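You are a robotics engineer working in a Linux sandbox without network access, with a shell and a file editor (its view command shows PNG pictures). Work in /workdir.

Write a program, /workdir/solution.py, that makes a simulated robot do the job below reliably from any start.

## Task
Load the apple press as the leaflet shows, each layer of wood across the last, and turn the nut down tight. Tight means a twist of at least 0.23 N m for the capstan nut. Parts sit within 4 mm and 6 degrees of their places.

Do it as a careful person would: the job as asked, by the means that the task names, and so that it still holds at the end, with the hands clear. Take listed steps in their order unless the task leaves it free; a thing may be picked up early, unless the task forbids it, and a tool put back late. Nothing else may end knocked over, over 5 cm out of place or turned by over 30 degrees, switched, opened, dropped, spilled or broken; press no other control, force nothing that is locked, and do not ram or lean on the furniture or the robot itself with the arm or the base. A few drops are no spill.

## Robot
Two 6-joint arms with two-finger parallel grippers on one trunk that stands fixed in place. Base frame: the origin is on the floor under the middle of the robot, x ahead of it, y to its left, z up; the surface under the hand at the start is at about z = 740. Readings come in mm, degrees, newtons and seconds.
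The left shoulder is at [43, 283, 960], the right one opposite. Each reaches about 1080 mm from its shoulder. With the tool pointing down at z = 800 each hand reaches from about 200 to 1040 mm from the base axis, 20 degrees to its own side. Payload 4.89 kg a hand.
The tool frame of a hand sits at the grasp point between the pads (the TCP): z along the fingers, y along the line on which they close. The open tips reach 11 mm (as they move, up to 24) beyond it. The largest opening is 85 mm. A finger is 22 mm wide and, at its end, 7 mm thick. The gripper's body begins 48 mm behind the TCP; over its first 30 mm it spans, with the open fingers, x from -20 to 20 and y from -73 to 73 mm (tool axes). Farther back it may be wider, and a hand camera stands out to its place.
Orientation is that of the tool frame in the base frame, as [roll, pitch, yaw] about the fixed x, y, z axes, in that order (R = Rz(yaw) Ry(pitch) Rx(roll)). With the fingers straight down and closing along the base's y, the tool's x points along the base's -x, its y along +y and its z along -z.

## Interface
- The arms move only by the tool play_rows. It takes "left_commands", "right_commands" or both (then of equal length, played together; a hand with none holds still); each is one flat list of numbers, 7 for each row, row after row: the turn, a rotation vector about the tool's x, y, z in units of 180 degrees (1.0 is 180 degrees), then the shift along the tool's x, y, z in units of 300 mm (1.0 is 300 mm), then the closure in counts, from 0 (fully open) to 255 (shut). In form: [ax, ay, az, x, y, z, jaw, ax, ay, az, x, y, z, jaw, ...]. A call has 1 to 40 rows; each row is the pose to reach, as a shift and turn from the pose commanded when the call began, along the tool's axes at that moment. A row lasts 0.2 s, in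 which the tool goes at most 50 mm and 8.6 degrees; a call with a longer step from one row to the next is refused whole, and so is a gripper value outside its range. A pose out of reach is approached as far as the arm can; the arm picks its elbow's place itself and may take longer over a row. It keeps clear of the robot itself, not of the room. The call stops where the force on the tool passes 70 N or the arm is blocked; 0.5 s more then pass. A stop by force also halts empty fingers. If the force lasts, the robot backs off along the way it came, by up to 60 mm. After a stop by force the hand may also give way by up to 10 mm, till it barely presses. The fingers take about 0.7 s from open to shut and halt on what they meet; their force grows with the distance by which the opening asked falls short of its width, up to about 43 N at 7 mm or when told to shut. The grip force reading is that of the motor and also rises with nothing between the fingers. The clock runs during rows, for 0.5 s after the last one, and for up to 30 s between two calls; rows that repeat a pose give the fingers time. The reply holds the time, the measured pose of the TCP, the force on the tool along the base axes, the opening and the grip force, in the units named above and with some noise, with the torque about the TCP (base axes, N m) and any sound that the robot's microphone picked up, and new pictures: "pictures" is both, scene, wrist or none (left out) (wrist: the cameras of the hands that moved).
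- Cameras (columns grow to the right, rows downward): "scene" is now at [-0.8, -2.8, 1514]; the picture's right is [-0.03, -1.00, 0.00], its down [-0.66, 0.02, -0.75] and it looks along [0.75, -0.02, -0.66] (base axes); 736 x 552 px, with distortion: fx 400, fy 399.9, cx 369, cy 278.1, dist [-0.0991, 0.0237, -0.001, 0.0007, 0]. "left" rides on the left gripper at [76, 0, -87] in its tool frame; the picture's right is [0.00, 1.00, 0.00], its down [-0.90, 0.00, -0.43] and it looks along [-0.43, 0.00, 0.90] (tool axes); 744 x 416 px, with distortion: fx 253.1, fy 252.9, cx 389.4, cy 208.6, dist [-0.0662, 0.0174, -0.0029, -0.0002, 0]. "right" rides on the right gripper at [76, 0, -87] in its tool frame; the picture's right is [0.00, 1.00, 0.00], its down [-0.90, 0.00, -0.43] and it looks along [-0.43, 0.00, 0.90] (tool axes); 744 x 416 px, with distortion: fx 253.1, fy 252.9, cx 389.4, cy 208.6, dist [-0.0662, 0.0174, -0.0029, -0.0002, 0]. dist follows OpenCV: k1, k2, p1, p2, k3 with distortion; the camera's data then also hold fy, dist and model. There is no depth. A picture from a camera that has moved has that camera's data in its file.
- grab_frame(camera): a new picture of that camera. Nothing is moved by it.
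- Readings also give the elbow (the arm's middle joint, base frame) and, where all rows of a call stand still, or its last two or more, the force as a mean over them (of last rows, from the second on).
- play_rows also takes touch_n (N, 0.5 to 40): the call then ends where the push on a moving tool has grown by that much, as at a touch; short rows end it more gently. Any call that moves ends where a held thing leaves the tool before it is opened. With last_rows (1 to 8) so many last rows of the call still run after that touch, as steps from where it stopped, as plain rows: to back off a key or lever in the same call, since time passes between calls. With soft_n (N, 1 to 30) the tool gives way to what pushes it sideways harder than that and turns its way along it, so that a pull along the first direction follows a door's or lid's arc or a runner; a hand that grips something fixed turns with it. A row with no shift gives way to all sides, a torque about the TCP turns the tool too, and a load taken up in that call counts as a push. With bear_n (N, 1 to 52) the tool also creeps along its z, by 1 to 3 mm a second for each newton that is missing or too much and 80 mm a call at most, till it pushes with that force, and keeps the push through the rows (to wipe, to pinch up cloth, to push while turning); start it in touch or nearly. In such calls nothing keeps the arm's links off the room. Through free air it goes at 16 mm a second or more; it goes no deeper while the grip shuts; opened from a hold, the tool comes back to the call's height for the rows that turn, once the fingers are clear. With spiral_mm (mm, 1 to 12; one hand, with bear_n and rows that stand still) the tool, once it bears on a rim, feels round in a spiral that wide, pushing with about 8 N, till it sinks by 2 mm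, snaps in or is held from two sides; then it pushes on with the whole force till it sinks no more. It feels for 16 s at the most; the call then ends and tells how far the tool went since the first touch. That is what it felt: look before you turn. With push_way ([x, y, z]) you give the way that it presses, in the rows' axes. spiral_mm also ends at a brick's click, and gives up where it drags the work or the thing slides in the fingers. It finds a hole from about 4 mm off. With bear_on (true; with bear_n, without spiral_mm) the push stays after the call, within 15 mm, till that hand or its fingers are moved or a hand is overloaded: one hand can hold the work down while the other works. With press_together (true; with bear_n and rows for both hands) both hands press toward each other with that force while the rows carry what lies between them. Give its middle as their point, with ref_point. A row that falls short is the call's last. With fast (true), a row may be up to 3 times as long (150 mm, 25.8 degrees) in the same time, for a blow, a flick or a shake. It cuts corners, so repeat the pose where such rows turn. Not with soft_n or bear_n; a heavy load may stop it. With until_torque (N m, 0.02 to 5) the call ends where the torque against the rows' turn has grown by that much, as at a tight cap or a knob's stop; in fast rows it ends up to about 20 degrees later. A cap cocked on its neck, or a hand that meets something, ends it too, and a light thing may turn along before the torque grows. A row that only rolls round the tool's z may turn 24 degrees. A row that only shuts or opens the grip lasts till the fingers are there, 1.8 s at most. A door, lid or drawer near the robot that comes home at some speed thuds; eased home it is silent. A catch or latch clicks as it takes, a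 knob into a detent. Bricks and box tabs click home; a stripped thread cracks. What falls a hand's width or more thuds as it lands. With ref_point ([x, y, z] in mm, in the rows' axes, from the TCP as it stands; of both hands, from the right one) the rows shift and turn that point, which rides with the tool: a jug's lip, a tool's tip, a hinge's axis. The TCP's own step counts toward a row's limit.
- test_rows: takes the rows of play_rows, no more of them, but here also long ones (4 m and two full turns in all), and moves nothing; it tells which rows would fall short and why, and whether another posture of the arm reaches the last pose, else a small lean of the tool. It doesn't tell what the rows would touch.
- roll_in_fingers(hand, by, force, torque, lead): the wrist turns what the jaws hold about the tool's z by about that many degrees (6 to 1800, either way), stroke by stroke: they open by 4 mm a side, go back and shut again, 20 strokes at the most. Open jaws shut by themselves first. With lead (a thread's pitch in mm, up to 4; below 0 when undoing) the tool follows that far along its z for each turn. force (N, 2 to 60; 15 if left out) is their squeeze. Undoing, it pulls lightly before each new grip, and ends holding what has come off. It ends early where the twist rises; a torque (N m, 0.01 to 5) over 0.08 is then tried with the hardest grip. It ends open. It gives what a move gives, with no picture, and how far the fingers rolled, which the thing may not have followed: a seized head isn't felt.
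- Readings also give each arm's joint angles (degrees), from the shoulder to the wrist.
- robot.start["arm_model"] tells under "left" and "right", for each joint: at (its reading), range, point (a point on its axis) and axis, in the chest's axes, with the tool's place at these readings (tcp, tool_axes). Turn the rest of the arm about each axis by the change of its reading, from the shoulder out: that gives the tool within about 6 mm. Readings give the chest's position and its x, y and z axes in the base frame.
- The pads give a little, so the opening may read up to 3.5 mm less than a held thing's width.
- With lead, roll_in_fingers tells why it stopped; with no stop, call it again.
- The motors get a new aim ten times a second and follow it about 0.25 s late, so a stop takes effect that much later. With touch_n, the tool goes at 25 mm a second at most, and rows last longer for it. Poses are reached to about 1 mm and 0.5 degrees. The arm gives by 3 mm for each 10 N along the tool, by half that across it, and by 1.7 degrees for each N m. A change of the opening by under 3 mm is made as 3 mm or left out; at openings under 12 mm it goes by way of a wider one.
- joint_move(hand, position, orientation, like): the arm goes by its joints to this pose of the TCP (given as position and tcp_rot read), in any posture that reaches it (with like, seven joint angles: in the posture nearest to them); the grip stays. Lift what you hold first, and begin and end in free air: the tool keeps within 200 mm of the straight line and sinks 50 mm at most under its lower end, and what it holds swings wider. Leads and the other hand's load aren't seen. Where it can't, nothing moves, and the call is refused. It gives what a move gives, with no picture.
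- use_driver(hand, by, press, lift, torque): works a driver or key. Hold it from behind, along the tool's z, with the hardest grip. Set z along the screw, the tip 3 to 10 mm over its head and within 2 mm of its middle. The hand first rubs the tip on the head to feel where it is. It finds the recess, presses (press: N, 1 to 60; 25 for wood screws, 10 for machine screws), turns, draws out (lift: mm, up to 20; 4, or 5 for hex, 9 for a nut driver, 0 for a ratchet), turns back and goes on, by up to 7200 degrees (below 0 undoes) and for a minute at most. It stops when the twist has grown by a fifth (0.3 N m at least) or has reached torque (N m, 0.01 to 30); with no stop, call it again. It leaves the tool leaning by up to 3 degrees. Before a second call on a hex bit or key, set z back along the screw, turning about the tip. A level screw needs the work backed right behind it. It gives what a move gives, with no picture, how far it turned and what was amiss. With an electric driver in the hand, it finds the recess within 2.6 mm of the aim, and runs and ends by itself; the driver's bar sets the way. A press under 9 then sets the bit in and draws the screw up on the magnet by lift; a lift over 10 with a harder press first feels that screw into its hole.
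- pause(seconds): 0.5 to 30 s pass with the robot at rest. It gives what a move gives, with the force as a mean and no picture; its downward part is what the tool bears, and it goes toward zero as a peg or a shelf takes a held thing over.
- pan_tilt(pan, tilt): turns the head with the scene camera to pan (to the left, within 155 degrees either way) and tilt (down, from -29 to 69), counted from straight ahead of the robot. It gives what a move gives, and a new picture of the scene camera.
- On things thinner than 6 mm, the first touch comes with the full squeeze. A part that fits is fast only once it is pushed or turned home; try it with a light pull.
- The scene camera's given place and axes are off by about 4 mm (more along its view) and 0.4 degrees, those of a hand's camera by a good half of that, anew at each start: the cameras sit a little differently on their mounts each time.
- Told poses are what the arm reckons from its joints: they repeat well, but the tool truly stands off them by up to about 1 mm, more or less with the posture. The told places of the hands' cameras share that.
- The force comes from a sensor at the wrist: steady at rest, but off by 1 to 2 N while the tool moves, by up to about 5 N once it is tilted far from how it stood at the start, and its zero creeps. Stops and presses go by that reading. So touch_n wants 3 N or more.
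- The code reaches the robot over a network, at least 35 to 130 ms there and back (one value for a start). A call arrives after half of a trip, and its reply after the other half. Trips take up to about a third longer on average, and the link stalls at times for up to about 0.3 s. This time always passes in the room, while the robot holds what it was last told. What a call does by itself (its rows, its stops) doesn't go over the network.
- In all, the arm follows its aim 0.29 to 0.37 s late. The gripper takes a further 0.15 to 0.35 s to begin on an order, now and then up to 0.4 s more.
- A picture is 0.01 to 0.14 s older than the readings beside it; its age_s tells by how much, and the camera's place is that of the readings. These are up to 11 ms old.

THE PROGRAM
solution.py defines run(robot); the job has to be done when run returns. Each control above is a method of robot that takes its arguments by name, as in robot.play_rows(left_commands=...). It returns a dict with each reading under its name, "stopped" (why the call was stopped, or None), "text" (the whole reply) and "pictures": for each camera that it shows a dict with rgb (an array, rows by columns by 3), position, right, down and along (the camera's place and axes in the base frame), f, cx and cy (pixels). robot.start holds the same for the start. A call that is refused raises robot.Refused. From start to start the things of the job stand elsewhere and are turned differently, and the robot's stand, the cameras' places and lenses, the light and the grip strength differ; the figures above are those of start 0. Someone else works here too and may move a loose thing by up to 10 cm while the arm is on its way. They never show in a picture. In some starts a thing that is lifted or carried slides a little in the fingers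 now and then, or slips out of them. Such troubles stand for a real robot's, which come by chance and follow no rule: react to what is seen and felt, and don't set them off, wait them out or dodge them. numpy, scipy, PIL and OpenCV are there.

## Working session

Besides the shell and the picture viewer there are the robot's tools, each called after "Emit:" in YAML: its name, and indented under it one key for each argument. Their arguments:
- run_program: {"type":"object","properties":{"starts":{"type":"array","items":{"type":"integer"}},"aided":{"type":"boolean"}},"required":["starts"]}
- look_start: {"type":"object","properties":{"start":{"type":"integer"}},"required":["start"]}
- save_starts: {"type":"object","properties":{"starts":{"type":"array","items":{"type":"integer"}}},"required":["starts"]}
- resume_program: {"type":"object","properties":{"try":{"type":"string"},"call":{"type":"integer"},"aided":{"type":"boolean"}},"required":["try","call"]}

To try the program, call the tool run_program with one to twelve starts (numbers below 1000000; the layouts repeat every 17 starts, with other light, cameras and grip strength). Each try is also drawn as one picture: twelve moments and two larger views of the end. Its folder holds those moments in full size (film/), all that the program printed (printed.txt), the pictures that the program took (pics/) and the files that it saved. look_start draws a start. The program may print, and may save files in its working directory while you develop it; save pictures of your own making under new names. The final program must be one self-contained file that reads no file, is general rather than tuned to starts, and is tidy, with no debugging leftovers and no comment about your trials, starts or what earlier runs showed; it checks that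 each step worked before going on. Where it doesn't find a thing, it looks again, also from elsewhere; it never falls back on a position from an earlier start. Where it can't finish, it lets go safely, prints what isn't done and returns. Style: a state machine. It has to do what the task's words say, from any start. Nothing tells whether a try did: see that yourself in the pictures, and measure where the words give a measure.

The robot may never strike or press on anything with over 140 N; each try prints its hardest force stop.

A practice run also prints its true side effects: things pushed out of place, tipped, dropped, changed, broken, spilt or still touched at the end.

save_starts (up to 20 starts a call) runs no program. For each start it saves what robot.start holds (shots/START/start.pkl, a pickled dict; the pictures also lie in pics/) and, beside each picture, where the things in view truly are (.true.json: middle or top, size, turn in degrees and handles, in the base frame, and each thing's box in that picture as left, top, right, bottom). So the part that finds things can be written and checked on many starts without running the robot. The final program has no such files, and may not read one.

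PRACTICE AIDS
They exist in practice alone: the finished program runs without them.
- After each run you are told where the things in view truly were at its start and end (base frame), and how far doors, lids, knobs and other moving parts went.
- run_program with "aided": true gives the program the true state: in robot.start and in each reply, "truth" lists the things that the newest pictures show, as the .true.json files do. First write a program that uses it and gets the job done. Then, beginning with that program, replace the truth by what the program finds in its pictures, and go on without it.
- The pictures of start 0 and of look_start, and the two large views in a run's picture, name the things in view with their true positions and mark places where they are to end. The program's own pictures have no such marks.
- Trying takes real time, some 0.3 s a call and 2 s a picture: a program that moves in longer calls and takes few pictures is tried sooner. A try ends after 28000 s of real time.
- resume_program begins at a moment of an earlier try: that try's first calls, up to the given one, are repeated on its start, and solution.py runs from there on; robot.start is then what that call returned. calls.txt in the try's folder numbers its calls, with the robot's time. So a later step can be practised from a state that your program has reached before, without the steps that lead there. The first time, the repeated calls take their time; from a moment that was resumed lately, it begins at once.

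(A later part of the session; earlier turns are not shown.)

```bash
cd /workdir && wc -l src/*.py && cat src/10_head.py src/20_shapes.py
```

```text
   77 src/10_head.py
  223 src/20_shapes.py
  219 src/30_vision.py
  133 src/40_search.py
  142 src/50_arm.py
  211 src/60_plan.py
  528 src/70_job.py
 1533 total
"""Load the apple press as its leaflet shows and turn the capstan nut down tight.

The parts are found by matching their outlines in the cameras' pictures, grasps are chosen with a
model of the arms and the table, and a state machine carries out and checks one step at a time.
Units are mm, degrees and newtons; poses are 4 x 4 matrices in the base frame.
"""
import itertools
import math
from dataclasses import dataclass, field
from enum import Enum, auto
from functools import lru_cache, reduce

import cv2
import numpy as np
from scipy import fft, ndimage
from scipy.spatial.transform import Rotation


# ---------------------------------------------------------------------------------------------
# Poses
# ---------------------------------------------------------------------------------------------

X, Y, Z = np.eye(3)
TABLE = 740.0


def shift(x=0.0, y=0.0, z=0.0):
    pose = np.eye(4)
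    pose[:3, 3] = x, y, z
    return pose


def turn(axis, degrees=1.0):
    pose = np.eye(4)
    pose[:3, :3] = cv2.Rodrigues(np.radians(degrees) * np.asarray(axis, float))[0]
    return pose


def inverse(pose):
    return np.linalg.inv(pose)


def carry(pose, points):
    """The points of a frame, seen from outside; pose may be a stack of poses."""
    return points @ np.swapaxes(pose[..., :3, :3], -1, -2) + pose[..., None, :3, 3]


def unit(vectors):
    return vectors / np.maximum(np.linalg.norm(vectors, axis=-1, keepdims=True), 1e-9)


def nudged(pose, step, pivot):
    """The pose shifted by step[:3] and turned by step[3:] about the pivot."""
    return shift(*(pivot + step[:3])) @ turn(step[3:]) @ shift(*-pivot) @ pose


def turn_vector(pose):
    return Rotation.from_matrix(pose[:3, :3]).as_rotvec(degrees=True)


def yaw_of(pose):
    return math.degrees(math.atan2(pose[1, 0], pose[0, 0]))


def tilt_of(pose):
    return math.degrees(math.acos(np.clip(pose[2, 2], -1, 1)))


def wrapped(degrees, period=360.0):
    return (degrees + period / 2) % period - period / 2


def apart(a, b):
    return float(np.linalg.norm(a[:3, 3] - b[:3, 3]))


DOWN = turn(Y, 180)
# ---------------------------------------------------------------------------------------------
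# Shapes: a signed distance and a list of edge samples (point, tangent, rounding), about the
# middle of the underside
# ---------------------------------------------------------------------------------------------

def span(value, low, high):
    return np.maximum(low - value, value - high)


def within(*gaps):
    """Signed distance to the solid in which all the gaps are negative."""
    outside = np.sqrt(sum(np.maximum(gap, 0) ** 2 for gap in gaps))
    return outside + np.minimum(reduce(np.maximum, gaps), 0)


def union(*distances):
    return reduce(np.minimum, distances)


def samples(points, tangents, rounding):
    """Edge samples. A rounded edge shows as an outline on either side of its middle line."""
    rows = np.hstack([points, np.broadcast_to(tangents, points.shape)])
    sides = (rounding, -rounding) if rounding else (0,)
    return np.vstack([np.c_[rows, np.full(len(rows), side)] for side in sides])


def line(start, end, rounding=0.0, gap=4.0):
    start, way = np.array(start, float), np.subtract(end, start)
    count = max(1, round(np.linalg.norm(way) / gap))
    return samples(start + np.outer((np.arange(count) + 0.5) / count, way), unit(way), rounding)


def arc(radius, z, rounding=0.0, gap=4.0, sweep=360.0):
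    count = round(math.radians(sweep) * (radius + rounding) / gap)
    angle = np.radians(sweep) * (np.arange(count) + 0.5) / count
    cos, sin = np.cos(angle), np.sin(angle)
    points = np.c_[radius * cos, radius * sin, np.full(count, z)]
    return samples(points, np.c_[-sin, cos, 0 * cos], rounding)


def ball(centre, radius):
    return np.vstack([samples(np.array([centre], float), turn(Z, angle)[:3, 0], radius)
                      for angle in range(0, 180, 36)])


def box(xs, ys, zs, gap=4.0):
    corners = list(itertools.product(xs, ys, zs))
    return np.vstack([line(a, b, gap=gap) for a, b in itertools.combinations(corners, 2)
                      if np.count_nonzero(np.subtract(a, b)) == 1])


def around(edges, count, start=0.0):
    """Copies of the edges, spread evenly round the z axis."""
    turns = [turn(Z, start + 360 * k / count)[:3, :3].T for k in range(count)]
    return np.vstack([np.c_[edges[:, :3] @ t, edges[:, 3:6] @ t, edges[:, 6]] for t in turns])


@dataclass(eq=False)
class Shape:
    """period: the turn after which it looks the same (0 if round). levels: the heights of its
    clearest edges. least: the match from which it counts as found."""
    name: str
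    solid: object
    edges: np.ndarray
    period: float
    height: float
    levels: tuple = ()
    least: float = 0.45

    def __post_init__(self):
        self.middle = np.array([0, self.edges[:, 1].mean(), self.height / 2])
        reach = np.linalg.norm(self.edges[:, :3] - self.middle, axis=1) + abs(self.edges[:, 6])
        self.radius = reach.max()

    def distance(self, points):
        x, y, z = np.moveaxis(points, -1, 0)
        return self.solid(x, y, z, np.sqrt(x * x + y * y))


PAN = Shape(
    'pan',
    lambda x, y, z, r: union(within(r - 107, span(z, 32, 40)),
                             within(span(r, 105.5, 111.7), span(z, 34, 57.5)),
                             within(r - 14, span(z, 40, 54)),
                             within(r - 5.5, span(z, 40, 198)) - 2),
    np.vstack([arc(105.5, 57.5, gap=7), arc(111.7, 57.5, gap=7), arc(102, 40, gap=7), arc(20, 40),
               line((0, 0, 58), (0, 0, 196), 7.5), arc(5.5, 200, gap=2)]),
    period=0, height=200, levels=(57,))

SPOUT = Shape(
    'spout',
    lambda x, y, z, r: within(span(x, 108, 130), abs(y) - 4, span(z, 34, 42)),
    np.vstack([line((111, 0, 43), (121, 0, 41), 6.2, gap=2),
               line((121, 0, 41), (131, 0, 32), 6.2, gap=2), line((134, -5, 37), (134, 5, 37))]),
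    period=360, height=50)

BAG = Shape(
    'bag',
    lambda x, y, z, r: within(span(r, 29, 55.5), span(z, 8, 25)) - 8,
    np.vstack([arc(55.5, 25, 8), arc(55.5, 8, 8), arc(29, 25, 8, gap=5), arc(29, 8, 8, gap=5),
               arc(25.5, 33), around(line((26, 0, 33), (55, 0, 33), gap=3), 6)]),
    period=60, height=33, levels=(27,))

CAGE = Shape(
    'cage',
    lambda x, y, z, r: within(span(r, 67.5, 75.5), span(z, 0, 85)),
    np.vstack([around(box((67.5, 75.5), (-8.3, 8.3), (0, 85), gap=16), 22)]
              + [arc(77, z, gap=12) for z in (10, 25, 60, 75)]),
    period=360 / 22, height=85, levels=(85,))

BOARD = Shape(
    'half-moon board',
    lambda x, y, z, r: union(within(span(r, 10, 63), -y, span(z, 0, 10)),
                             within(abs(x) - 45, span(y, 24, 40), span(z, 0, 26))),
    np.vstack([box((-45, 45), (24, 40), (10, 26))]
              + [arc(r, z, sweep=180) for r in (10, 63) for z in (0, 10)]
              + [around(line((10, 0, z), (63, 0, z)), 2) for z in (0, 10)]),
    period=360, height=26, levels=(16,), least=0.48)

BLOCK = Shape(
    'block',
    lambda x, y, z, r: within(abs(x) - 50, abs(y) - 11, span(z, 0, 22)),
    box((-50, 50), (-11, 11), (0, 22)),
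    period=180, height=22, levels=(22,), least=0.54)

BEAM = Shape(
    'beam',
    lambda x, y, z, r: within(abs(x) - 52, abs(y) - 17, span(z, 0, 20), 9 - r),
    np.vstack([box((-52, 52), (-17, 17), (0, 20)), arc(9, 0, gap=2), arc(9, 20, gap=2)]),
    period=180, height=20, levels=(20,), least=0.56)

WASHER = Shape(
    'washer',
    lambda x, y, z, r: within(span(r, 9, 21), span(z, 0, 7)),
    np.vstack([arc(r, z, gap=2.5) for r in (9, 21) for z in (0, 7)]),
    period=0, height=7, levels=(7,), least=0.55)

NUT = Shape(
    'nut',
    lambda x, y, z, r: union(within(span(r, 8.25, 15), span(z, 0, 30)),
                             within(span(abs(x), 12, 40), np.hypot(y, z - 15) - 4.5),
                             np.hypot(abs(x) - 39.5, np.hypot(y, z - 15)) - 6.5),
    np.vstack([arc(r, z, gap=3) for r in (8.25, 15) for z in (0, 30)]
              + [line((0, 0, 0), (0, 0, 30), 15, gap=3),
                 around(line((15, 0, 15), (35, 0, 15), 4.5, gap=3), 2),
                 around(ball((39.5, 0, 15), 6.5), 2)]),
    period=180, height=30, levels=(22,))

SLATE = Shape(
    'slate',
    lambda x, y, z, r: within(abs(x) - 140, abs(y) - 145, span(z, 0, 10)),
    box((-140, 140), (-145, 145), (0, 10), gap=10),
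    period=180, height=10, levels=(5,))

RAILS = Shape(
    'rails',
    lambda x, y, z, r: within(abs(x) - 30, span(abs(y), 9, 17), span(z, 0, 8)),
    around(box((-30, 30), (9, 17), (0, 8)), 2),
    period=180, height=8)

LEAFLET = Shape(
    'leaflet',
    lambda x, y, z, r: within(abs(y) - 210, -z, (x - 94) * 0.876 + z * 0.483,
                              (-x - 97) * 0.986 + z * 0.167),
    np.vstack([line((x, -210, z), (x, 210, z), gap=10) for x, z in ((94, 0), (-52, 265), (-97, 0))]
              + [line((94, y, 0), (-52, y, 265), gap=10) for y in (-210, 210)]),
    period=360, height=265, levels=(0, 265))

CLOTH = Shape(
    'cloth',
    lambda x, y, z, r: within(0.87 * (r - 105) + 0.5 * z, span(z, 0, 108)),
    arc(105, 0, gap=20),
    period=0, height=108)


@dataclass(eq=False)
class Thing:
    """A shape at a pose. match is the share of its outline that the views bore out."""
    shape: Shape
    pose: np.ndarray
    match: float = 0.0
    views: list = field(default_factory=list)

    @property
    def middle(self):
        return carry(self.pose, self.shape.middle[None])[0]

    def distance(self, points):
        return self.shape.distance((points - self.pose[:3, 3]) @ self.pose[:3, :3])


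def clearance(points, things, limit):
    """Each point's distance from the nearest of the things, counted up to the limit."""
    gaps = np.full(points.shape[:-1], float(limit))
    for thing in things:
        near = ((points - thing.middle) ** 2).sum(-1) < (thing.shape.radius + limit) ** 2
        if near.any():
            gaps[near] = np.minimum(gaps[near], thing.distance(points[near]))
    return gaps


def fingertip(width):
    """How far the fingertips reach beyond the TCP at this opening."""
    return math.sqrt(57.5 ** 2 - (width / 2 - 5.7) ** 2) - 33.0


def gripper_pieces(width):
    """The hand as convex pieces in the tool frame: (x range, outline in y and z), both sides."""
    pad, tip = width / 2, fingertip(width)
    finger = [
        ((-11, 11), [(pad, tip), (pad + 7, tip), (pad + 12.5, tip - 6), (pad + 12.5, tip - 38),
                     (pad, tip - 38)]),
        ((-13.5, 13.5), [(pad + 8, tip - 30), (pad + 28, tip - 42), (pad + 30, tip - 52),
                         (pad, tip - 52), (pad, tip - 38)]),
        ((-19.5, 19.5), [(pad + 2, tip - 46), (pad + 13, tip - 46), (19, -88), (7, -84)]),
        ((-11, 11), [(pad + 18, tip - 46), (pad + 30, tip - 48), (63 + pad / 4, -73), (38, -100),
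                     (25, -95)])]
    mirrored = [(xs, [(-y, z) for y, z in outline]) for xs, outline in finger]
    body = [((-24, 24), [(-38, -72), (38, -72), (38, -100), (-38, -100)]),
            ((-38, 38), [(-38, -90), (38, -90), (38, -190), (-38, -190)]),
            ((-55, -30), [(-20, -80), (20, -80), (20, -116), (-20, -116)]),
            ((38, 98), [(-22, -74), (22, -74), (22, -112), (-22, -112)])]
    return finger + mirrored + body
```

```bash
cd /workdir && cat src/30_vision.py src/40_search.py
```

```text
# ---------------------------------------------------------------------------------------------
# Pictures, and fitting a shape's outline to them
# ---------------------------------------------------------------------------------------------

RAY_STEPS = np.r_[0:20:2, 20:110:4, 110:260:7.0]
SAMPLES_PER_PIXEL = 2
EDGE_CONTRAST = 0.05
STRAY = 0.08
MOUNT_ERROR = (1.7, 1.7, 3.2, 0.16, 0.16, 0.16)
STANDING = (4, 4, 0.2, 0.05, 0.05, 1)
LYING = (3, 3, 6, 7, 7, 4)


def sample(image, at, method=cv2.INTER_LINEAR):
    return cv2.remap(image, at.astype(np.float32), None, method, borderMode=cv2.BORDER_REPLICATE)


class View:
    """One picture with its camera. mount is that camera's correction, shared by all its views."""

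    def __init__(self, picture, mount, tool=None, width=0.0):
        self.rgb = np.ascontiguousarray(picture['rgb'][..., :3], np.uint8)
        self.mount = mount
        self.told = shift(*picture['position'])
        u, _, v = np.linalg.svd(np.array([picture['right'], picture['down'], picture['along']]).T)
        self.told[:3, :3] = u @ v
        self.focal = np.array([picture['f'], picture.get('fy', picture['f'])])
        self.centre = np.array([picture['cx'], picture['cy']])
        self.lens = picture.get('dist', [0] * 5)
        self.image = cv2.GaussianBlur(self.rgb + np.float32(25), (0, 0), 0.6)
        self.free = np.zeros(self.rgb.shape[:2], np.uint8)
        self.free[3:-3, 3:-3] = 1
        if tool is not None:
            self.mask_fingers(tool, width)

    @property
    def pose(self):
        return self.told @ shift(*self.mount[:3]) @ turn(self.mount[3:])

    def project(self, points):
        pose = self.pose
        x, y, depth = np.moveaxis((points - pose[:3, 3]) @ pose[:3, :3], -1, 0)
        x, y = x / np.maximum(depth, 1e-3), y / np.maximum(depth, 1e-3)
        k1, k2, p1, p2, k3 = self.lens
        r2 = np.minimum(x * x + y * y, 5)
        gain = 1 + r2 * (k1 + r2 * (k2 + r2 * k3))
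        bent = np.stack([x * gain + 2 * p1 * x * y + p2 * (r2 + 2 * x * x),
                         y * gain + 2 * p2 * x * y + p1 * (r2 + 2 * y * y)], -1)
        return np.clip(bent * self.focal + self.centre, -5000, 5000)

    def mask_fingers(self, tool, width):
        hand = np.zeros_like(self.free)
        for xs, outline in gripper_pieces(width)[:-3]:
            corners = carry(tool, np.array([(x, y, z) for x in xs for y, z in outline], float))
            cv2.fillConvexPoly(hand, cv2.convexHull(self.project(corners).astype(np.int32)), 1)
        self.free[cv2.dilate(hand, np.ones((9, 9), np.uint8)) > 0] = 0

    def shows(self, pixels):
        height, width = self.free.shape
        return self.free[np.clip(pixels[..., 1], 0, height - 1).astype(int),
                         np.clip(pixels[..., 0], 0, width - 1).astype(int)] > 0

    def edges_across(self, pixels, normals, reach):
        """The strength (0 to 1) of the edges that cross each normal, up to reach pixels away."""
        count = reach * SAMPLES_PER_PIXEL + 2
        across = np.arange(-count, count + 1)[:, None] / SAMPLES_PER_PIXEL * normals[:, None]
        along = 1.5 * normals[:, None, ::-1] * (1, -1)
        a, b, c = (sample(self.image, pixels[:, None] + across + k * along, cv2.INTER_CUBIC)
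                   for k in (-1, 0, 1))
        mean = (a + b + c) / 3
        rise, drift = (mean[:, 2:] - mean[:, :-2]) ** 2, ((c - a)[:, 1:-1] / 3) ** 2
        steep = rise.sum(-1)
        peak = (steep[:, 1:-1] >= steep[:, :-2]) & (steep[:, 1:-1] > steep[:, 2:])
        contrast = ((rise - 2 * drift) / mean[:, 1:-1] ** 2).sum(-1)
        slope = np.sqrt(np.maximum(contrast, 0))[:, 1:-1] * peak
        return slope ** 2 / (slope ** 2 + EDGE_CONTRAST * slope + EDGE_CONTRAST ** 2 / 4)


def outline(thing, eye, others=()):
    """The points and tangents of the thing's edges that nothing hides from the eye."""
    edges = thing.shape.edges
    points, tangents = carry(thing.pose, edges[:, :3]), edges[:, 3:6] @ thing.pose[:3, :3].T
    points = points + edges[:, 6:] * unit(np.cross(tangents, eye - points))
    rays = points[:, None] + unit(eye - points)[:, None] * RAY_STEPS[:, None]
    seen = thing.distance(rays[:, RAY_STEPS < 2 * thing.shape.radius]).min(1) > -0.2
    seen[seen] = clearance(rays[seen][:, 3:], others, 0).min(1, initial=0) > -1
    return points[seen], tangents[seen]


class Trace:
    """A thing's outline laid over one view, with the picture's edges on either side of it."""

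    def __init__(self, thing, view, others, reach):
        points, tangents = outline(thing, view.pose[:3, 3], others)
        pixels = view.project(points)
        along = view.project(points + tangents) - pixels
        scale = view.focal[0] / np.linalg.norm(points - view.pose[:3, 3], axis=1)
        keep = view.shows(pixels) & (np.linalg.norm(along, axis=1) > 0.3 * scale)
        self.points, self.pixels = points[keep], pixels[keep]
        self.normals = unit(along[keep])[:, ::-1] * (1, -1)
        self.view, self.reach = view, reach

    def slopes(self, pivot, axes=np.eye(3)):
        """How far each sample moves across its edge for each mm and degree of motion."""
        pull = np.stack([((self.view.project(self.points + axis) - self.pixels) * self.normals)
                         .sum(1) for axis in np.eye(3)], 1)
        return np.hstack([pull @ axes, np.radians(np.cross(self.points - pivot, pull)) @ axes])

    def edges(self):
        return self.view.edges_across(self.pixels, self.normals, self.reach)


def offsets_of(edges):
    return (np.arange(edges.shape[1]) - edges.shape[1] // 2) / SAMPLES_PER_PIXEL


def support(edges, moves, blur):
    """How well each sample lies on an edge after each of the moves (samples by moves)."""
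    size = math.ceil(2.5 * blur * SAMPLES_PER_PIXEL)
    padded = np.pad(edges, ((0, 0), (size + 1, size + 1)))
    bell = np.exp(-0.5 * (np.arange(-size, size + 1) / SAMPLES_PER_PIXEL / blur) ** 2)
    table = reduce(np.maximum, (gain * np.roll(padded, k - size, 1) for k, gain in enumerate(bell)))
    index = np.rint(moves * SAMPLES_PER_PIXEL).astype(int) + table.shape[1] // 2
    return np.take_along_axis(table, np.clip(index, 0, table.shape[1] - 1), 1)


def settle(edges, slopes, step, prior, spread, blurs):
    """Refine a step so that the samples fall on the nearest strong edges, near the prior."""
    offsets = offsets_of(edges)
    stiffness = np.diag(4 / np.asarray(spread, float) ** 2)
    for blur in blurs:
        pull = edges ** 2 * np.exp(-0.5 * ((offsets - (slopes @ step)[:, None]) / blur) ** 2)
        pull /= (pull.sum(1, keepdims=True) + STRAY) * blur ** 2
        normal = slopes.T @ (slopes * pull.sum(1, keepdims=True)) + stiffness
        step = np.linalg.solve(normal, slopes.T @ (pull @ offsets) + stiffness @ prior)
    return step


def best_step(edges, slopes, prior, spread, tries):
    """The step that lays the samples best on the edges, and the share that it lays on them."""
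    reach = offsets_of(edges)[-1]
    starts = [np.zeros(len(spread))]
    if reach > 5:
        random, some = np.random.default_rng(0), slice(None, None, 1 + len(edges) // 400)
        steps = random.normal(size=(tries, len(spread))) * random.uniform(0.2, 1.2, (tries, 1)) * spread
        scores = support(edges[some], slopes[some] @ steps.T, max(1.5, reach / 8)).mean(0)
        starts += list(steps[np.argsort(-scores)[:6]])
    blurs = np.geomspace(max(1.5, reach / 6), 0.8, 8)
    steps = np.array([settle(edges, slopes, start, prior, spread, blurs) for start in starts])
    scores = support(edges, slopes @ steps.T, 1.0).mean(0)
    best = np.argmax(scores - 0.003 * (((steps - prior) / spread) ** 2).sum(1))
    return steps[best], float(scores[best])


def traces_of(thing, views, others, reach):
    others = [other for other in others if other is not thing]
    traces = (Trace(thing, view, others, reach) for view in views)
    return [trace for trace in traces if len(trace.points) >= 8]


def fit(thing, views, others, spread, axes=None, tries=800):
    """The thing at the pose near its own that fits the views best.

    spread gives the likely error along and about the axes, which are its own unless given.
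    """
    spread, total = np.asarray(spread, float), np.zeros(6)
    axes = thing.pose[:3, :3] if axes is None else axes
    others = [other for other in others if other is not thing]
    pixel = min((np.linalg.norm(view.pose[:3, 3] - thing.middle) / view.focal[0] for view in views),
                default=1.0)
    levers = np.cross(axes.T[:, None], carry(thing.pose, thing.shape.edges[:, :3]) - thing.middle)
    doubt = spread[:2].max() + (np.radians(spread[3:]) * abs(levers[..., :2]).max((1, 2))).max()
    for reach in (int(np.clip(2 * doubt / pixel, 5, 36)), 5, 4):
        traces = traces_of(thing, views, others, reach)
        if not traces:
            return Thing(thing.shape, thing.pose)
        step, match = best_step(np.vstack([trace.edges() for trace in traces]),
                                np.vstack([trace.slopes(thing.middle, axes) for trace in traces]),
                                -total, spread, tries)
        total += step
        pose = nudged(thing.pose, np.r_[axes @ step[:3], axes @ step[3:]], thing.middle)
        thing = Thing(thing.shape, pose, match, views)
    return thing


def calibrate(mount, views, things):
    """Correct a camera's mount so that all its views agree on where the things are."""
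    things = [Thing(thing.shape, thing.pose) for thing in things]
    spread = np.concatenate([MOUNT_ERROR] + [STANDING if thing.shape in (PAN, SLATE) else LYING
                                             for thing in things])
    total = np.r_[mount, np.zeros(6 * len(things))]
    for reach in (5 if mount.any() else 16, 5, 4):
        edges, slopes = [], []
        for k, thing in enumerate(things, 1):
            for trace in traces_of(thing, best_views(thing, views, 8), things, reach):
                eye = trace.view.pose
                rows = np.zeros((len(trace.points), len(spread)))
                rows[:, :6] = -trace.slopes(eye[:3, 3], eye[:3, :3])
                rows[:, 6 * k:6 * k + 6] = trace.slopes(thing.middle)
                edges.append(trace.edges())
                slopes.append(rows)
        if not edges:
            return
        step, _ = best_step(np.vstack(edges), np.vstack(slopes), -total, spread, 8000)
        total += step
        mount += step[:6]
        for k, thing in enumerate(things, 1):
            thing.pose = nudged(thing.pose, step[6 * k:6 * k + 6], thing.middle)


def best_views(thing, views, count):
    """The views that show the thing largest and most completely."""
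    points = carry(thing.pose, thing.shape.edges[::5, :3])

    def worth(view):
        sight = view.pose[:3, 3] - thing.middle
        shown = view.shows(view.project(points)).mean()
        return shown ** 2 * view.focal[0] * sight[2] / (sight @ sight)
    return [view for view in sorted(views, key=worth, reverse=True)[:count] if worth(view) > 0.02]
# ---------------------------------------------------------------------------------------------
# Searching the table: the views are flattened into plans, and outlines are slid over them
# ---------------------------------------------------------------------------------------------

class Plan:
    """What the views show from above, at any height, in a rectangle of the table."""

    def __init__(self, views, low, high, cell=2.0):
        self.views, self.cell = views, cell
        xs, ys = (np.arange(a, b, cell) for a, b in zip(low, high))
        self.cells = np.stack(np.meshgrid(xs, ys, indexing='ij'), -1)
        self.size = [fft.next_fast_len(n + 80) for n in self.cells.shape[:2]]
        self.spectrum = lru_cache(None)(lambda z: fft.fft2(self.mean(z, edge_field), self.size))

    def points(self, z):
        return np.dstack([self.cells, np.full(self.cells.shape[:2], z)])

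    def mean(self, z, measure):
        """A measure of the flattened views, with most weight on those from straight above."""
        points, total, weights = self.points(z), 0, 1e-4
        for view in self.views:
            sight = view.pose[:3, 3] - points
            pixels = view.project(points)
            weight = (ndimage.minimum_filter(view.shows(pixels), 3) * view.focal[0] ** 2
                      * sight[..., 2] ** 6 / (sight ** 2).sum(-1) ** 4)
            total = total + weight * measure(sample(view.image, pixels))
            weights = weights + weight
        return total / weights

    def scores(self, shape, base):
        """For each cell, how well the shape's outline fits there at its best yaw, and that yaw."""
        points, tangents = outline(Thing(shape, np.eye(4)), shape.middle + 3000 * Z)
        spots = (points[:, 0] + 1j * points[:, 1]) / self.cell
        ways = -np.exp(2j * np.arctan2(tangents[:, 1], tangents[:, 0]))
        layers = [(self.spectrum(8 * round((base + z) / 8)),
                   (abs(tangents[:, 2]) < 0.8) & (abs(points[:, 2] - z) < 22)) for z in shape.levels]
        rows, columns = self.cells.shape[:2]
        best, yaws = np.full((rows, columns), -1.0), np.zeros((rows, columns))
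        for yaw in np.arange(0, shape.period or 1, min(6, 120 * self.cell / shape.radius)):
            rotor, product = np.exp(1j * math.radians(yaw)), 0
            for spectrum, keep in layers:
                at, stencil = np.round(spots[keep] * rotor), np.zeros(self.size, np.complex64)
                np.add.at(stencil, (at.real.astype(int), at.imag.astype(int)), ways[keep] * rotor ** 2)
                product = product + spectrum * fft.fft2(stencil).conj() / keep.sum()
            score = fft.ifft2(product)[:rows, :columns].real
            yaws[score > best] = yaw
            best = np.maximum(best, score)
        return best, yaws

    def find(self, shape, count, known, spread=LYING, base=TABLE + 5, spare=6):
        """Up to count things of the shape that the views bear out, apart from the known ones."""
        best, yaws = self.scores(shape, base)
        tops = best == ndimage.maximum_filter(best, max(7, round(shape.radius / self.cell / 5)))
        peaks = sorted(map(tuple, np.argwhere(tops)), key=lambda cell: -best[cell])
        guesses = (Thing(shape, shift(*self.cells[cell], base) @ turn(Z, yaws[cell]))
                   for cell in peaks[:300])
        free = (guess for guess in guesses if not any(overlap(guess, thing) for thing in known))
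        fits = [fit(guess, best_views(guess, self.views, 3), known, spread, tries=400)
                for guess in itertools.islice(free, count + spare)]
        found = []
        for thing in sorted(fits, key=lambda thing: -thing.match):
            if (len(found) < count and is_real(thing)
                    and not any(overlap(thing, other) for other in found + known)):
                found.append(thing)
        return found


def edge_field(image):
    """For each cell an edge's strength and twice its direction, as a complex number."""
    across, along = np.gradient(np.log(cv2.GaussianBlur(image, (0, 0), 0.7)), axis=(0, 1))
    edge = ((across + 1j * along) ** 2).sum(-1)
    strength = np.sqrt(abs(edge))
    return edge / (strength * (strength + 2 * EDGE_CONTRAST) + 1e-9)


def redness(image):
    return np.log(image[..., 0] * image[..., 2] / image[..., 1] ** 2)


def overlap(a, b):
    """Whether two things claim the same place."""
    if ((a.shape is SLATE) != (b.shape is SLATE)
            or np.linalg.norm(a.middle - b.middle) > a.shape.radius + b.shape.radius):
        return False
    mine, theirs = (carry(thing.pose, thing.shape.edges[:, :3]) for thing in (a, b))
    upper = mine[mine[:, 2] >= a.middle[2]]
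    return np.mean(b.distance(upper) < 1) > 0.2 or np.mean(a.distance(theirs) < -2) > 0.15


def is_real(thing):
    """Whether the match is good enough; a block, whose outline is so plain, must be pale too."""
    if thing.shape is not BLOCK or thing.match <= thing.shape.least:
        return thing.match > thing.shape.least
    top = carry(thing.pose, np.array([(x, y, 22.0) for x in range(-40, 41, 10) for y in (-5, 5)]))
    return np.median([np.median(sample(view.image, view.project(top[None]))[..., 1])
                      / np.median(view.image[view.free > 0, 1])
                      for view in thing.views]) > 1


def find_spout(pan, views):
    views = best_views(pan, views, 8)
    fits = [fit(Thing(SPOUT, pan.pose @ turn(Z, yaw)), views, [pan], (0.3, 0.3, 0.3, 0.1, 0.1, 3),
                tries=40) for yaw in range(0, 360, 8)]
    return max(fits, key=lambda spout: spout.match)


def find_rails(slates, views, known):
    """The two low rails that stand near a corner of one slate."""
    guesses = [Thing(RAILS, slate.pose @ turn(Z, yaw) @ shift(70, -90, 10) @ turn(Z, 90))
               for slate in slates for yaw in (0, 180)]
    fits = [fit(guess, best_views(guess, views, 4), known, (1, 1, 0.3, 0.1, 0.1, 0.5))
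            for guess in guesses]
    return sorted(fits, key=lambda rails: -rails.match)[:1]


def find_cloth(plan, known):
    """The largest red patch that belongs to nothing known."""
    points = plan.points(TABLE + 40)
    red = (plan.mean(TABLE + 40, redness) > 0.45) & (clearance(points, known, 30) >= 30)
    patches, count = ndimage.label(ndimage.binary_closing(red, iterations=round(15 / plan.cell)))
    areas = ndimage.sum_labels(red, patches, range(1, count + 1)) * plan.cell ** 2
    if count == 0 or areas.max() < 3000:
        return []
    patch = plan.cells[patches == np.argmax(areas) + 1]
    return [Thing(CLOTH, shift(*(patch.min(0) + patch.max(0)) / 2, TABLE))]


def find_leaflet(scene, views, known):
    plan = Plan([scene], (250, -800), (1350, 800), cell=5)
    guesses = plan.find(LEAFLET, 4, known, (12, 20, 3, 0.3, 0.3, 2), TABLE, spare=100)
    fits = [fit(guess, [scene] + best_views(guess, views, 4), known, (6, 6, 0.5, 0.1, 0.1, 1))
            for guess in guesses]
    return sorted(filter(is_real, fits), key=lambda leaflet: -leaflet.match)[:1]
```

```bash
cd /workdir && cat src/50_arm.py src/60_plan.py
```

```text
# ---------------------------------------------------------------------------------------------
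# The arms
# ---------------------------------------------------------------------------------------------

OPEN = 85.3
UPPER_ARM, FOREARM, WRIST_SIDE, WRIST_LINK, HAND_LENGTH = 425.0, 392.0, 134.1, 100.0, 242.0
LINK_RADIUS = 55.0
FULL_STRETCH = 811.0
FULL_ROLL = 170.0
TOUCH = 5.0


class Setback(Exception):
    """A step did not work; the job recovers from it if it can."""


class Dropped(Setback):
    pass


@lru_cache(None)
def hand_points(width):
    """Points all over the hand's surface, in the tool frame."""
    points = []
    for (left, right), corners in gripper_pieces(width):
        gap = 4 if max(z for _, z in corners) > 0 else 9
        for a, b in zip(corners, corners[1:] + corners[:1]):
            rim = np.linspace(a, b, math.ceil(math.dist(a, b) / gap), endpoint=False)
            for x in np.linspace(left, right, math.ceil((right - left) / gap) + 1):
                points.append(np.c_[np.full(len(rim), x), rim])
    return np.vstack(points)


def glide(start, goal, step, swing=8.0, long_way=False):
    """Poses along the straight line to the goal, turning about the vertical as far as they can."""
    *_, z, w = Rotation.from_matrix((goal @ inverse(start))[:3, :3]).as_quat()
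    yaw = wrapped(2 * math.degrees(math.atan2(z, w)))
    rest = turn_vector(turn(Z, -yaw) @ goal @ inverse(start))
    if long_way:
        yaw -= math.copysign(360, yaw)
    count = math.ceil(max(apart(start, goal) / step, (abs(yaw) + np.linalg.norm(rest)) / swing, 1))
    poses = []
    for share in np.arange(1, count + 1) / count:
        pose = turn(Z, share * yaw) @ turn(rest, share) @ start
        pose[:3, 3] = start[:3, 3] + share * (goal[:3, 3] - start[:3, 3])
        poses.append(pose)
    return poses


class Arm:
    def __init__(self, robot, side):
        self.robot, self.side = robot, side
        self.sign = 1 if side == 'left' else -1
        self.base = np.add(robot.start['chest position'], robot.start['arm_model'][side]['point'][0])
        self.home = shift(400, self.sign * 560, TABLE + 410) @ DOWN
        self.mount = np.zeros(6)
        self.read(robot.start)
        self.opening = self.width

    def read(self, reply):
        self.pose = shift(*reply[f'{self.side}_position'])
        self.pose[:3, :3] = Rotation.from_euler('xyz', reply[f'{self.side}_tcp_rot'], True).as_matrix()
        self.width = reply[f'{self.side}_grip_width']
        self.force = np.array(reply.get(f'{self.side}_mean force', reply[f'{self.side}_wrist_force']))
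        self.torque = np.array(reply[f'{self.side}_torque'])

    def posture(self, poses):
        """For each tool pose: how far the arm stretches, the wrist's roll, points along its links."""
        fingers = poses[..., :3, 2]
        wrist = poses[..., :3, 3] - HAND_LENGTH * fingers
        x, y, _ = np.moveaxis(wrist - self.base, -1, 0)
        heading = np.arctan2(y, x) + self.sign * np.arcsin(np.minimum(WRIST_SIDE / np.hypot(x, y), 1))
        ahead = np.stack([np.cos(heading), np.sin(heading), 0 * heading], -1)
        sideways = np.cross(Z, ahead)
        link = unit(np.cross(fingers, sideways))
        inner = wrist - WRIST_LINK * link
        joint = inner + self.sign * WRIST_SIDE * sideways
        out, up = ((joint - self.base) * ahead).sum(-1), joint[..., 2] - self.base[2]
        stretch = np.hypot(out, up)
        bend = (UPPER_ARM ** 2 + stretch ** 2 - FOREARM ** 2) / (2 * UPPER_ARM * stretch)
        rise = (np.arctan2(up, out) + np.arccos(np.clip(bend, -1, 1)))[..., None]
        elbow = self.base + UPPER_ARM * (np.cos(rise) * ahead + np.sin(rise) * Z)
        roll = np.degrees(np.arctan2((link * poses[..., :3, 1]).sum(-1),
                                     -(link * poses[..., :3, 0]).sum(-1)))
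        chain = [elbow, joint, inner, wrist, wrist + 80 * fingers]
        links = [a + share * (b - a) for a, b in zip(chain, chain[1:]) for share in (0.4, 0.7, 1)]
        return stretch, roll, np.stack(links, -2)

    def strain(self, poses):
        """How awkward each pose is for the arm; infinite where it is out of reach."""
        stretch, roll, _ = self.posture(poses)
        across = -self.sign * poses[..., 1, 3]
        cost = (np.maximum(stretch - 740, 0) / 35) ** 2 + (np.maximum(abs(roll) - 120, 0) / 35) ** 2
        possible = (span(stretch, 250, FULL_STRETCH) < 0) & (abs(roll) < FULL_ROLL) & (across < 330)
        return np.where(possible, cost + np.maximum(across, 0) / 100, np.inf)

    def can_follow(self, poses):
        poses = np.array(poses)
        unbroken = abs(np.diff(self.posture(poses)[1])).max(initial=0) < 90
        return unbroken and np.isfinite(self.strain(poses)).all()

    def play(self, poses, **options):
        """Play the poses as rows. True if a touch or a torque that was asked for ended them."""
        closure = 255 * (1 - min(self.opening, OPEN) / OPEN)
        poses = list(poses)
        while poses:
            origin, rows = inverse(self.pose), []
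            while poses and len(rows) < 40:
                local = origin @ poses[0]
                if rows and np.linalg.norm(turn_vector(local)) > 160:
                    break
                rows.append([*turn_vector(local) / 180, *local[:3, 3] / 300, closure])
                goal = poses.pop(0)
            try:
                reply = self.robot.play_rows(**{f'{self.side}_commands': np.ravel(rows).tolist()},
                                             pictures='none', **options)
            except self.robot.Refused as refusal:
                raise Setback(f'the {self.side} arm refused a move: {refusal}') from refusal
            self.read(reply)
            stopped = reply['stopped']
            if stopped and 'left the tool' in stopped:
                raise Dropped(stopped)
            if stopped and options and 'asked' in stopped:
                return True
            if stopped or apart(self.pose, goal) > 12:
                raise Setback(f'the {self.side} arm fell short: {stopped or "out of reach"}')
        return False

    def move(self, goal, step=20.0):
        self.play(glide(self.pose, goal, step) + [goal])

    def feel(self, goal, step=5.0, touch=TOUCH):
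        """Move slowly toward the goal. True if something was touched on the way."""
        return self.play(glide(self.pose, goal, step, swing=3), touch_n=touch)

    def grip(self, opening):
        self.opening = opening
        self.play([self.pose] * 3)

    def look(self):
        reply = self.robot.grab_frame(camera=self.side)
        return View(reply['pictures'][self.side], self.mount, self.pose, self.width)
# ---------------------------------------------------------------------------------------------
# Planning: grips, routes and places to look from
# ---------------------------------------------------------------------------------------------

STANDOFF = 85.0
WITHDRAW = 32.0
OVER_PARTS = TABLE + 125
OVER_SPINDLE = TABLE + PAN.height


@dataclass(eq=False)
class Grip:
    """The tool's pose in a part's frame, the part's width there, and the opening to come with.

    askew: how far the pads stand off the part's faces. aside: where the part is let go, seen
    from its place, so that a finger in its hole keeps off the spindle.
    """
    pose: np.ndarray
    width: float
    opening: float
    cost: float
    askew: float
    aside: np.ndarray


def pinches(frame, width, cost, leans=(0,), gaps=(16, 8), rolls=(0, -8, 8, -15, 15), aside=np.eye(4)):
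    """Grips with the fingertips no lower than the frame's origin, closing along its y."""
    for lean, gap, roll, flip in itertools.product(leans, gaps, rolls, (0, 180)):
        lift = 11 * math.sin(math.radians(abs(lean))) + width / 4 * math.sin(math.radians(abs(roll)))
        tips = frame @ shift(z=lift) @ turn(Y, lean) @ turn(X, roll) @ turn(Z, flip)
        yield Grip(tips @ DOWN @ shift(z=-fingertip(width)), width, width + gap,
                   cost + (lean / 20) ** 2 + 2 * (gap < gaps[0]) + 1.2 * abs(roll), abs(roll), aside)


@lru_cache(None)
def grips_for(shape):
    leans = (0, -12, 12, -22, 22, -32, 32)
    spun = [turn(Z, spin) for spin in range(0, 360, 15)]
    kinds = {
        BAG: (pinches(spin @ shift(0, 41, 14) @ turn(X, -18), 48, 0, gaps=(12,), rolls=(0,),
                      aside=shift(*7 * spin[:3, 1])) for spin in spun),
        CAGE: (pinches(turn(Z, slat * CAGE.period) @ shift(72, 0, 69) @ turn(Z, 90), 11, 0,
                       gaps=(17,), rolls=(0, -8, 8)) for slat in range(22)),
        BOARD: (pinches(shift(x, 32, 12), 16, (x / 25) ** 2, leans) for x in range(-32, 33, 8)),
        BLOCK: (pinches(shift(x, 0, z), 22, (x / 25) ** 2 + z / 5, leans)
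                for x in range(-36, 37, 9) for z in (4, 9)),
        BEAM: (pinches(shift(x, 0, z), 34, (x / 15) ** 2 + z / 5, leans)
               for x in range(-30, 31, 10) for z in (3.5, 8)),
        WASHER: (pinches(spin @ shift(z=1.8), 42, 0, (0, -7, 7, -13, 13), (14, 7), (0,))
                 for spin in spun[:12]),
        NUT: (pinches(turn(Z, spin) @ shift(z=5), 30, (spin / 20) ** 2, leans[:5], rolls=(0, -8, 8))
              for spin in (0, -14, 14, -28, 28))}
    return [grip for kind in kinds[shape] for grip in kind]


def lookalikes(shape, pose):
    """The poses in which a part would count as lying at this one."""
    period = 20 if shape in (WASHER, NUT) else shape.period
    return [pose @ turn(Z, k * period) for k in range(round(360 / period))]


def raised(pose, height):
    return shift(z=height) @ pose


def backed(pose, distance):
    return pose @ shift(z=-distance)


def gaps_along(arm, poses, points, things):
    """How near the tool's points and the arm's links come to the table and to each thing."""
    poses = np.array(poses)
    points, links = carry(poses, points), arm.posture(poses)[2]
    gaps = [points[..., 2].min() - TABLE]
    for thing in things:
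        gap = min(clearance(points, [thing], 30).min(),
                  clearance(links, [thing], 30 + LINK_RADIUS).min() - LINK_RADIUS)
        gaps.append(max(gap, 2) if thing.shape is CLOTH else gap - 3 * (thing.shape is LEAFLET))
    return np.array(gaps)


def crowding(arm, poses, width, things):
    """The cost of taking the hand through these poses; infinite if it would touch something."""
    gaps = gaps_along(arm, poses, hand_points(round(width)), things)
    return np.inf if gaps.min() < 0.3 else np.maximum(10 / (gaps + 0.5) - 0.5, 0).sum()


def picking_cost(arm, thing, grip, things):
    tool = thing.pose @ grip.pose
    way_in = [backed(tool, distance) for distance in (0, 12, 30, 55)]
    way_out = [raised(tool, height) for height in (0, 20, 50)]
    return (crowding(arm, way_in, grip.opening, things)
            + crowding(arm, way_out, grip.width, [other for other in things if other is not thing]))


def placing_cost(arm, tool, width, things):
    way = [raised(tool, height) for height in (0, 12, 25, 40, 60, 85)]
    way += [raised(backed(tool, WITHDRAW), height) for height in (0, 30, 60)]
    return crowding(arm, way + [backed(tool, WITHDRAW / 2)], width + 5, things)


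@dataclass(eq=False)
class Transfer:
    """Which arm takes which thing by which grip, and where the thing is set down."""
    arm: Arm
    thing: Thing
    grip: Grip
    target: np.ndarray
    cost: float = 0.0


def plan_transfer(arms, thing, targets, clear_height, things, shunned):
    """The cheapest way to bring the thing to one of the targets, coming down from clear_height."""
    grips = grips_for(thing.shape)
    picks = thing.pose @ np.array([grip.pose for grip in grips])
    places = np.array(targets)[:, None] @ np.array([grip.aside @ grip.pose for grip in grips])
    hovers = raised(places, clear_height - targets[0][2, 3])
    grip_costs = np.array([grip.cost + 4 * shunned.count(grip) for grip in grips])
    costs = np.array([grip_costs + arm.strain(picks) + 0.3 * arm.strain(raised(picks, 50))
                      + 0.3 * arm.strain(places) + arm.strain(hovers) for arm in arms])
    others = [other for other in things if other is not thing]
    pick = lru_cache(None)(lambda a, g: picking_cost(arms[a], thing, grips[g], things))
    best, tried = None, 0
    for flat in np.argsort(costs, axis=None):
        a, t, g = np.unravel_index(flat, costs.shape)
        limit = best.cost if best else np.inf
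        if costs[a, t, g] >= limit or tried + pick.cache_info().currsize > (300 if best else 2500):
            break
        cost = costs[a, t, g] + pick(a, g)
        if cost < limit:
            tried += 1
            cost += placing_cost(arms[a], places[t, g], grips[g].width, others)
        if cost < limit:
            best = Transfer(arms[a], thing, grips[g], targets[t] @ grips[g].aside, cost)
    return best


def resting_places(shape, things):
    """Poses on free patches of the slates, those that both arms reach most easily first."""
    others = [thing for thing in things if thing.shape is not SLATE]
    inset = np.linspace(-1, 1, 7) * (135 - shape.radius)
    spots = [slate.pose @ shift(x, y, SLATE.height) for slate in things if slate.shape is SLATE
             for x in inset for y in inset]
    free = [spot for spot in spots
            if clearance(raised(spot, 8)[None, :3, 3], others, 200)[0] > shape.radius + 20]
    free.sort(key=lambda spot: spot[0, 3] + abs(spot[1, 3]))
    return [spot @ turn(Z, yaw) @ shift(*-shape.middle[:2])
            for spot in free[::4][:4] for yaw in range(0, 360, 30)]


def plan_stroke(arms, nut, things, wanted):
    """The arm, grip and angle with which the nut can be turned farthest clockwise in one go."""
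    grips = [grip for grip in grips_for(NUT) if not grip.askew]
    angles = np.arange(-5, wanted + 10, 5)
    tools = (nut.pose @ np.array([turn(Z, -angle) for angle in angles]))[None] \
        @ np.array([grip.pose for grip in grips])[:, None]
    options = []
    for arm in arms:
        strains, rolls = arm.strain(tools), arm.posture(tools)[1]
        fine = np.isfinite(strains) & (abs(np.diff(rolls, prepend=rolls[:, :1])) < 90)
        fine &= np.isfinite(arm.strain(raised(tools, 10)))
        for grip, count, strain in zip(grips, np.cumprod(fine, 1).sum(1), strains[:, 1]):
            if count > 6:
                cost = 25 * grip.cost + 2 * strain + apart(arm.pose, nut.pose) / 5 - angles[count - 2]
                options.append((cost, arm, grip, angles[count - 2]))
    for _, arm, grip, angle in sorted(options, key=lambda option: option[0]):
        if picking_cost(arm, nut, grip, things) < 20:
            return arm, grip, angle
    raise Setback('the nut cannot be reached')


def plan_route(arm, goal, things, load=None):
    """Poses that lead the hand, and its load (a thing in the tool frame), round everything."""
    points = np.vstack([hand_points(round(width))[::3] for width in (arm.width, arm.opening or arm.width)]
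                       + ([carry(load.pose, load.shape.edges[::2, :3])] if load else []))
    ends = [arm.pose, goal]
    needed = np.minimum(np.minimum(*(gaps_along(arm, [end], points, things) for end in ends)) - 3, 22)
    lowest = [carry(end, points)[:, 2].min() for end in ends]
    floor = OVER_PARTS if apart(*ends) > 120 else min(lowest)
    for inward, extra, long_way in sorted(itertools.product((0, 100, 200), (0, 50, 110, 170), (False, True)),
                                          key=lambda option: option[0] + option[1] + 40 * option[2]):
        high = [raised(end, max(floor + extra - low, 0)) for end, low in zip(ends, lowest)]
        near = [shift(*inward * unit((arm.base - end[:3, 3]) * (1, 1, 0))) @ end for end in high]
        corners = [arm.pose, *near, goal] if inward else [arm.pose, *high, goal]
        poses = []
        for leg, (a, b) in enumerate(zip(corners, corners[1:])):
            if leg == 1 or apart(a, b) > 0.1:
                poses += glide(a, b, 30 if load else 45, long_way=long_way and leg == 1) + [b]
        if arm.can_follow(poses) and (gaps_along(arm, poses, points, things) >= needed).all():
            return poses
    raise Setback(f'no free way for the {arm.side} arm')


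def plan_lookout(arms, point, distance, things, earlier=()):
    """An arm and a pose from which its camera sees the point, from another side than earlier views."""
    aim = shift(*-np.array([76 - 0.33 * distance, 0, -87 + 0.94 * distance]))
    poses = np.array([shift(*point) @ turn(Z, yaw) @ turn(Y, lean) @ turn(X, roll) @ DOWN @ aim
                      for yaw in range(0, 360, 20) for lean in (0, -12, 12, -24, 24)
                      for roll in (0, -15, 15)])
    eyes = carry(poses, np.array([[76.0, 0, -87]]))[:, 0]
    sights = unit(eyes - point)
    common = 6 * (1 + poses[:, 2, 2]) + 8 * (1 - sights[:, 2])
    for view in earlier:
        common += 6 * np.exp(20 * (sights @ unit(view.pose[:3, 3] - point) - 1))
    costs = np.array([common + arm.strain(poses) + np.linalg.norm(poses[:, :3, 3] - arm.pose[:3, 3], axis=1) / 400
                      + abs(arm.posture(poses)[1] - arm.posture(arm.pose)[1]) / 200 for arm in arms])
    for flat in np.argsort(costs, axis=None)[:np.isfinite(costs).sum()]:
        a, k = np.unravel_index(flat, costs.shape)
        if gaps_along(arms[a], [poses[k]], hand_points(round(OPEN)), things).min() > 20:
            return arms[a], poses[k]
    raise Setback('no place to look from')
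```

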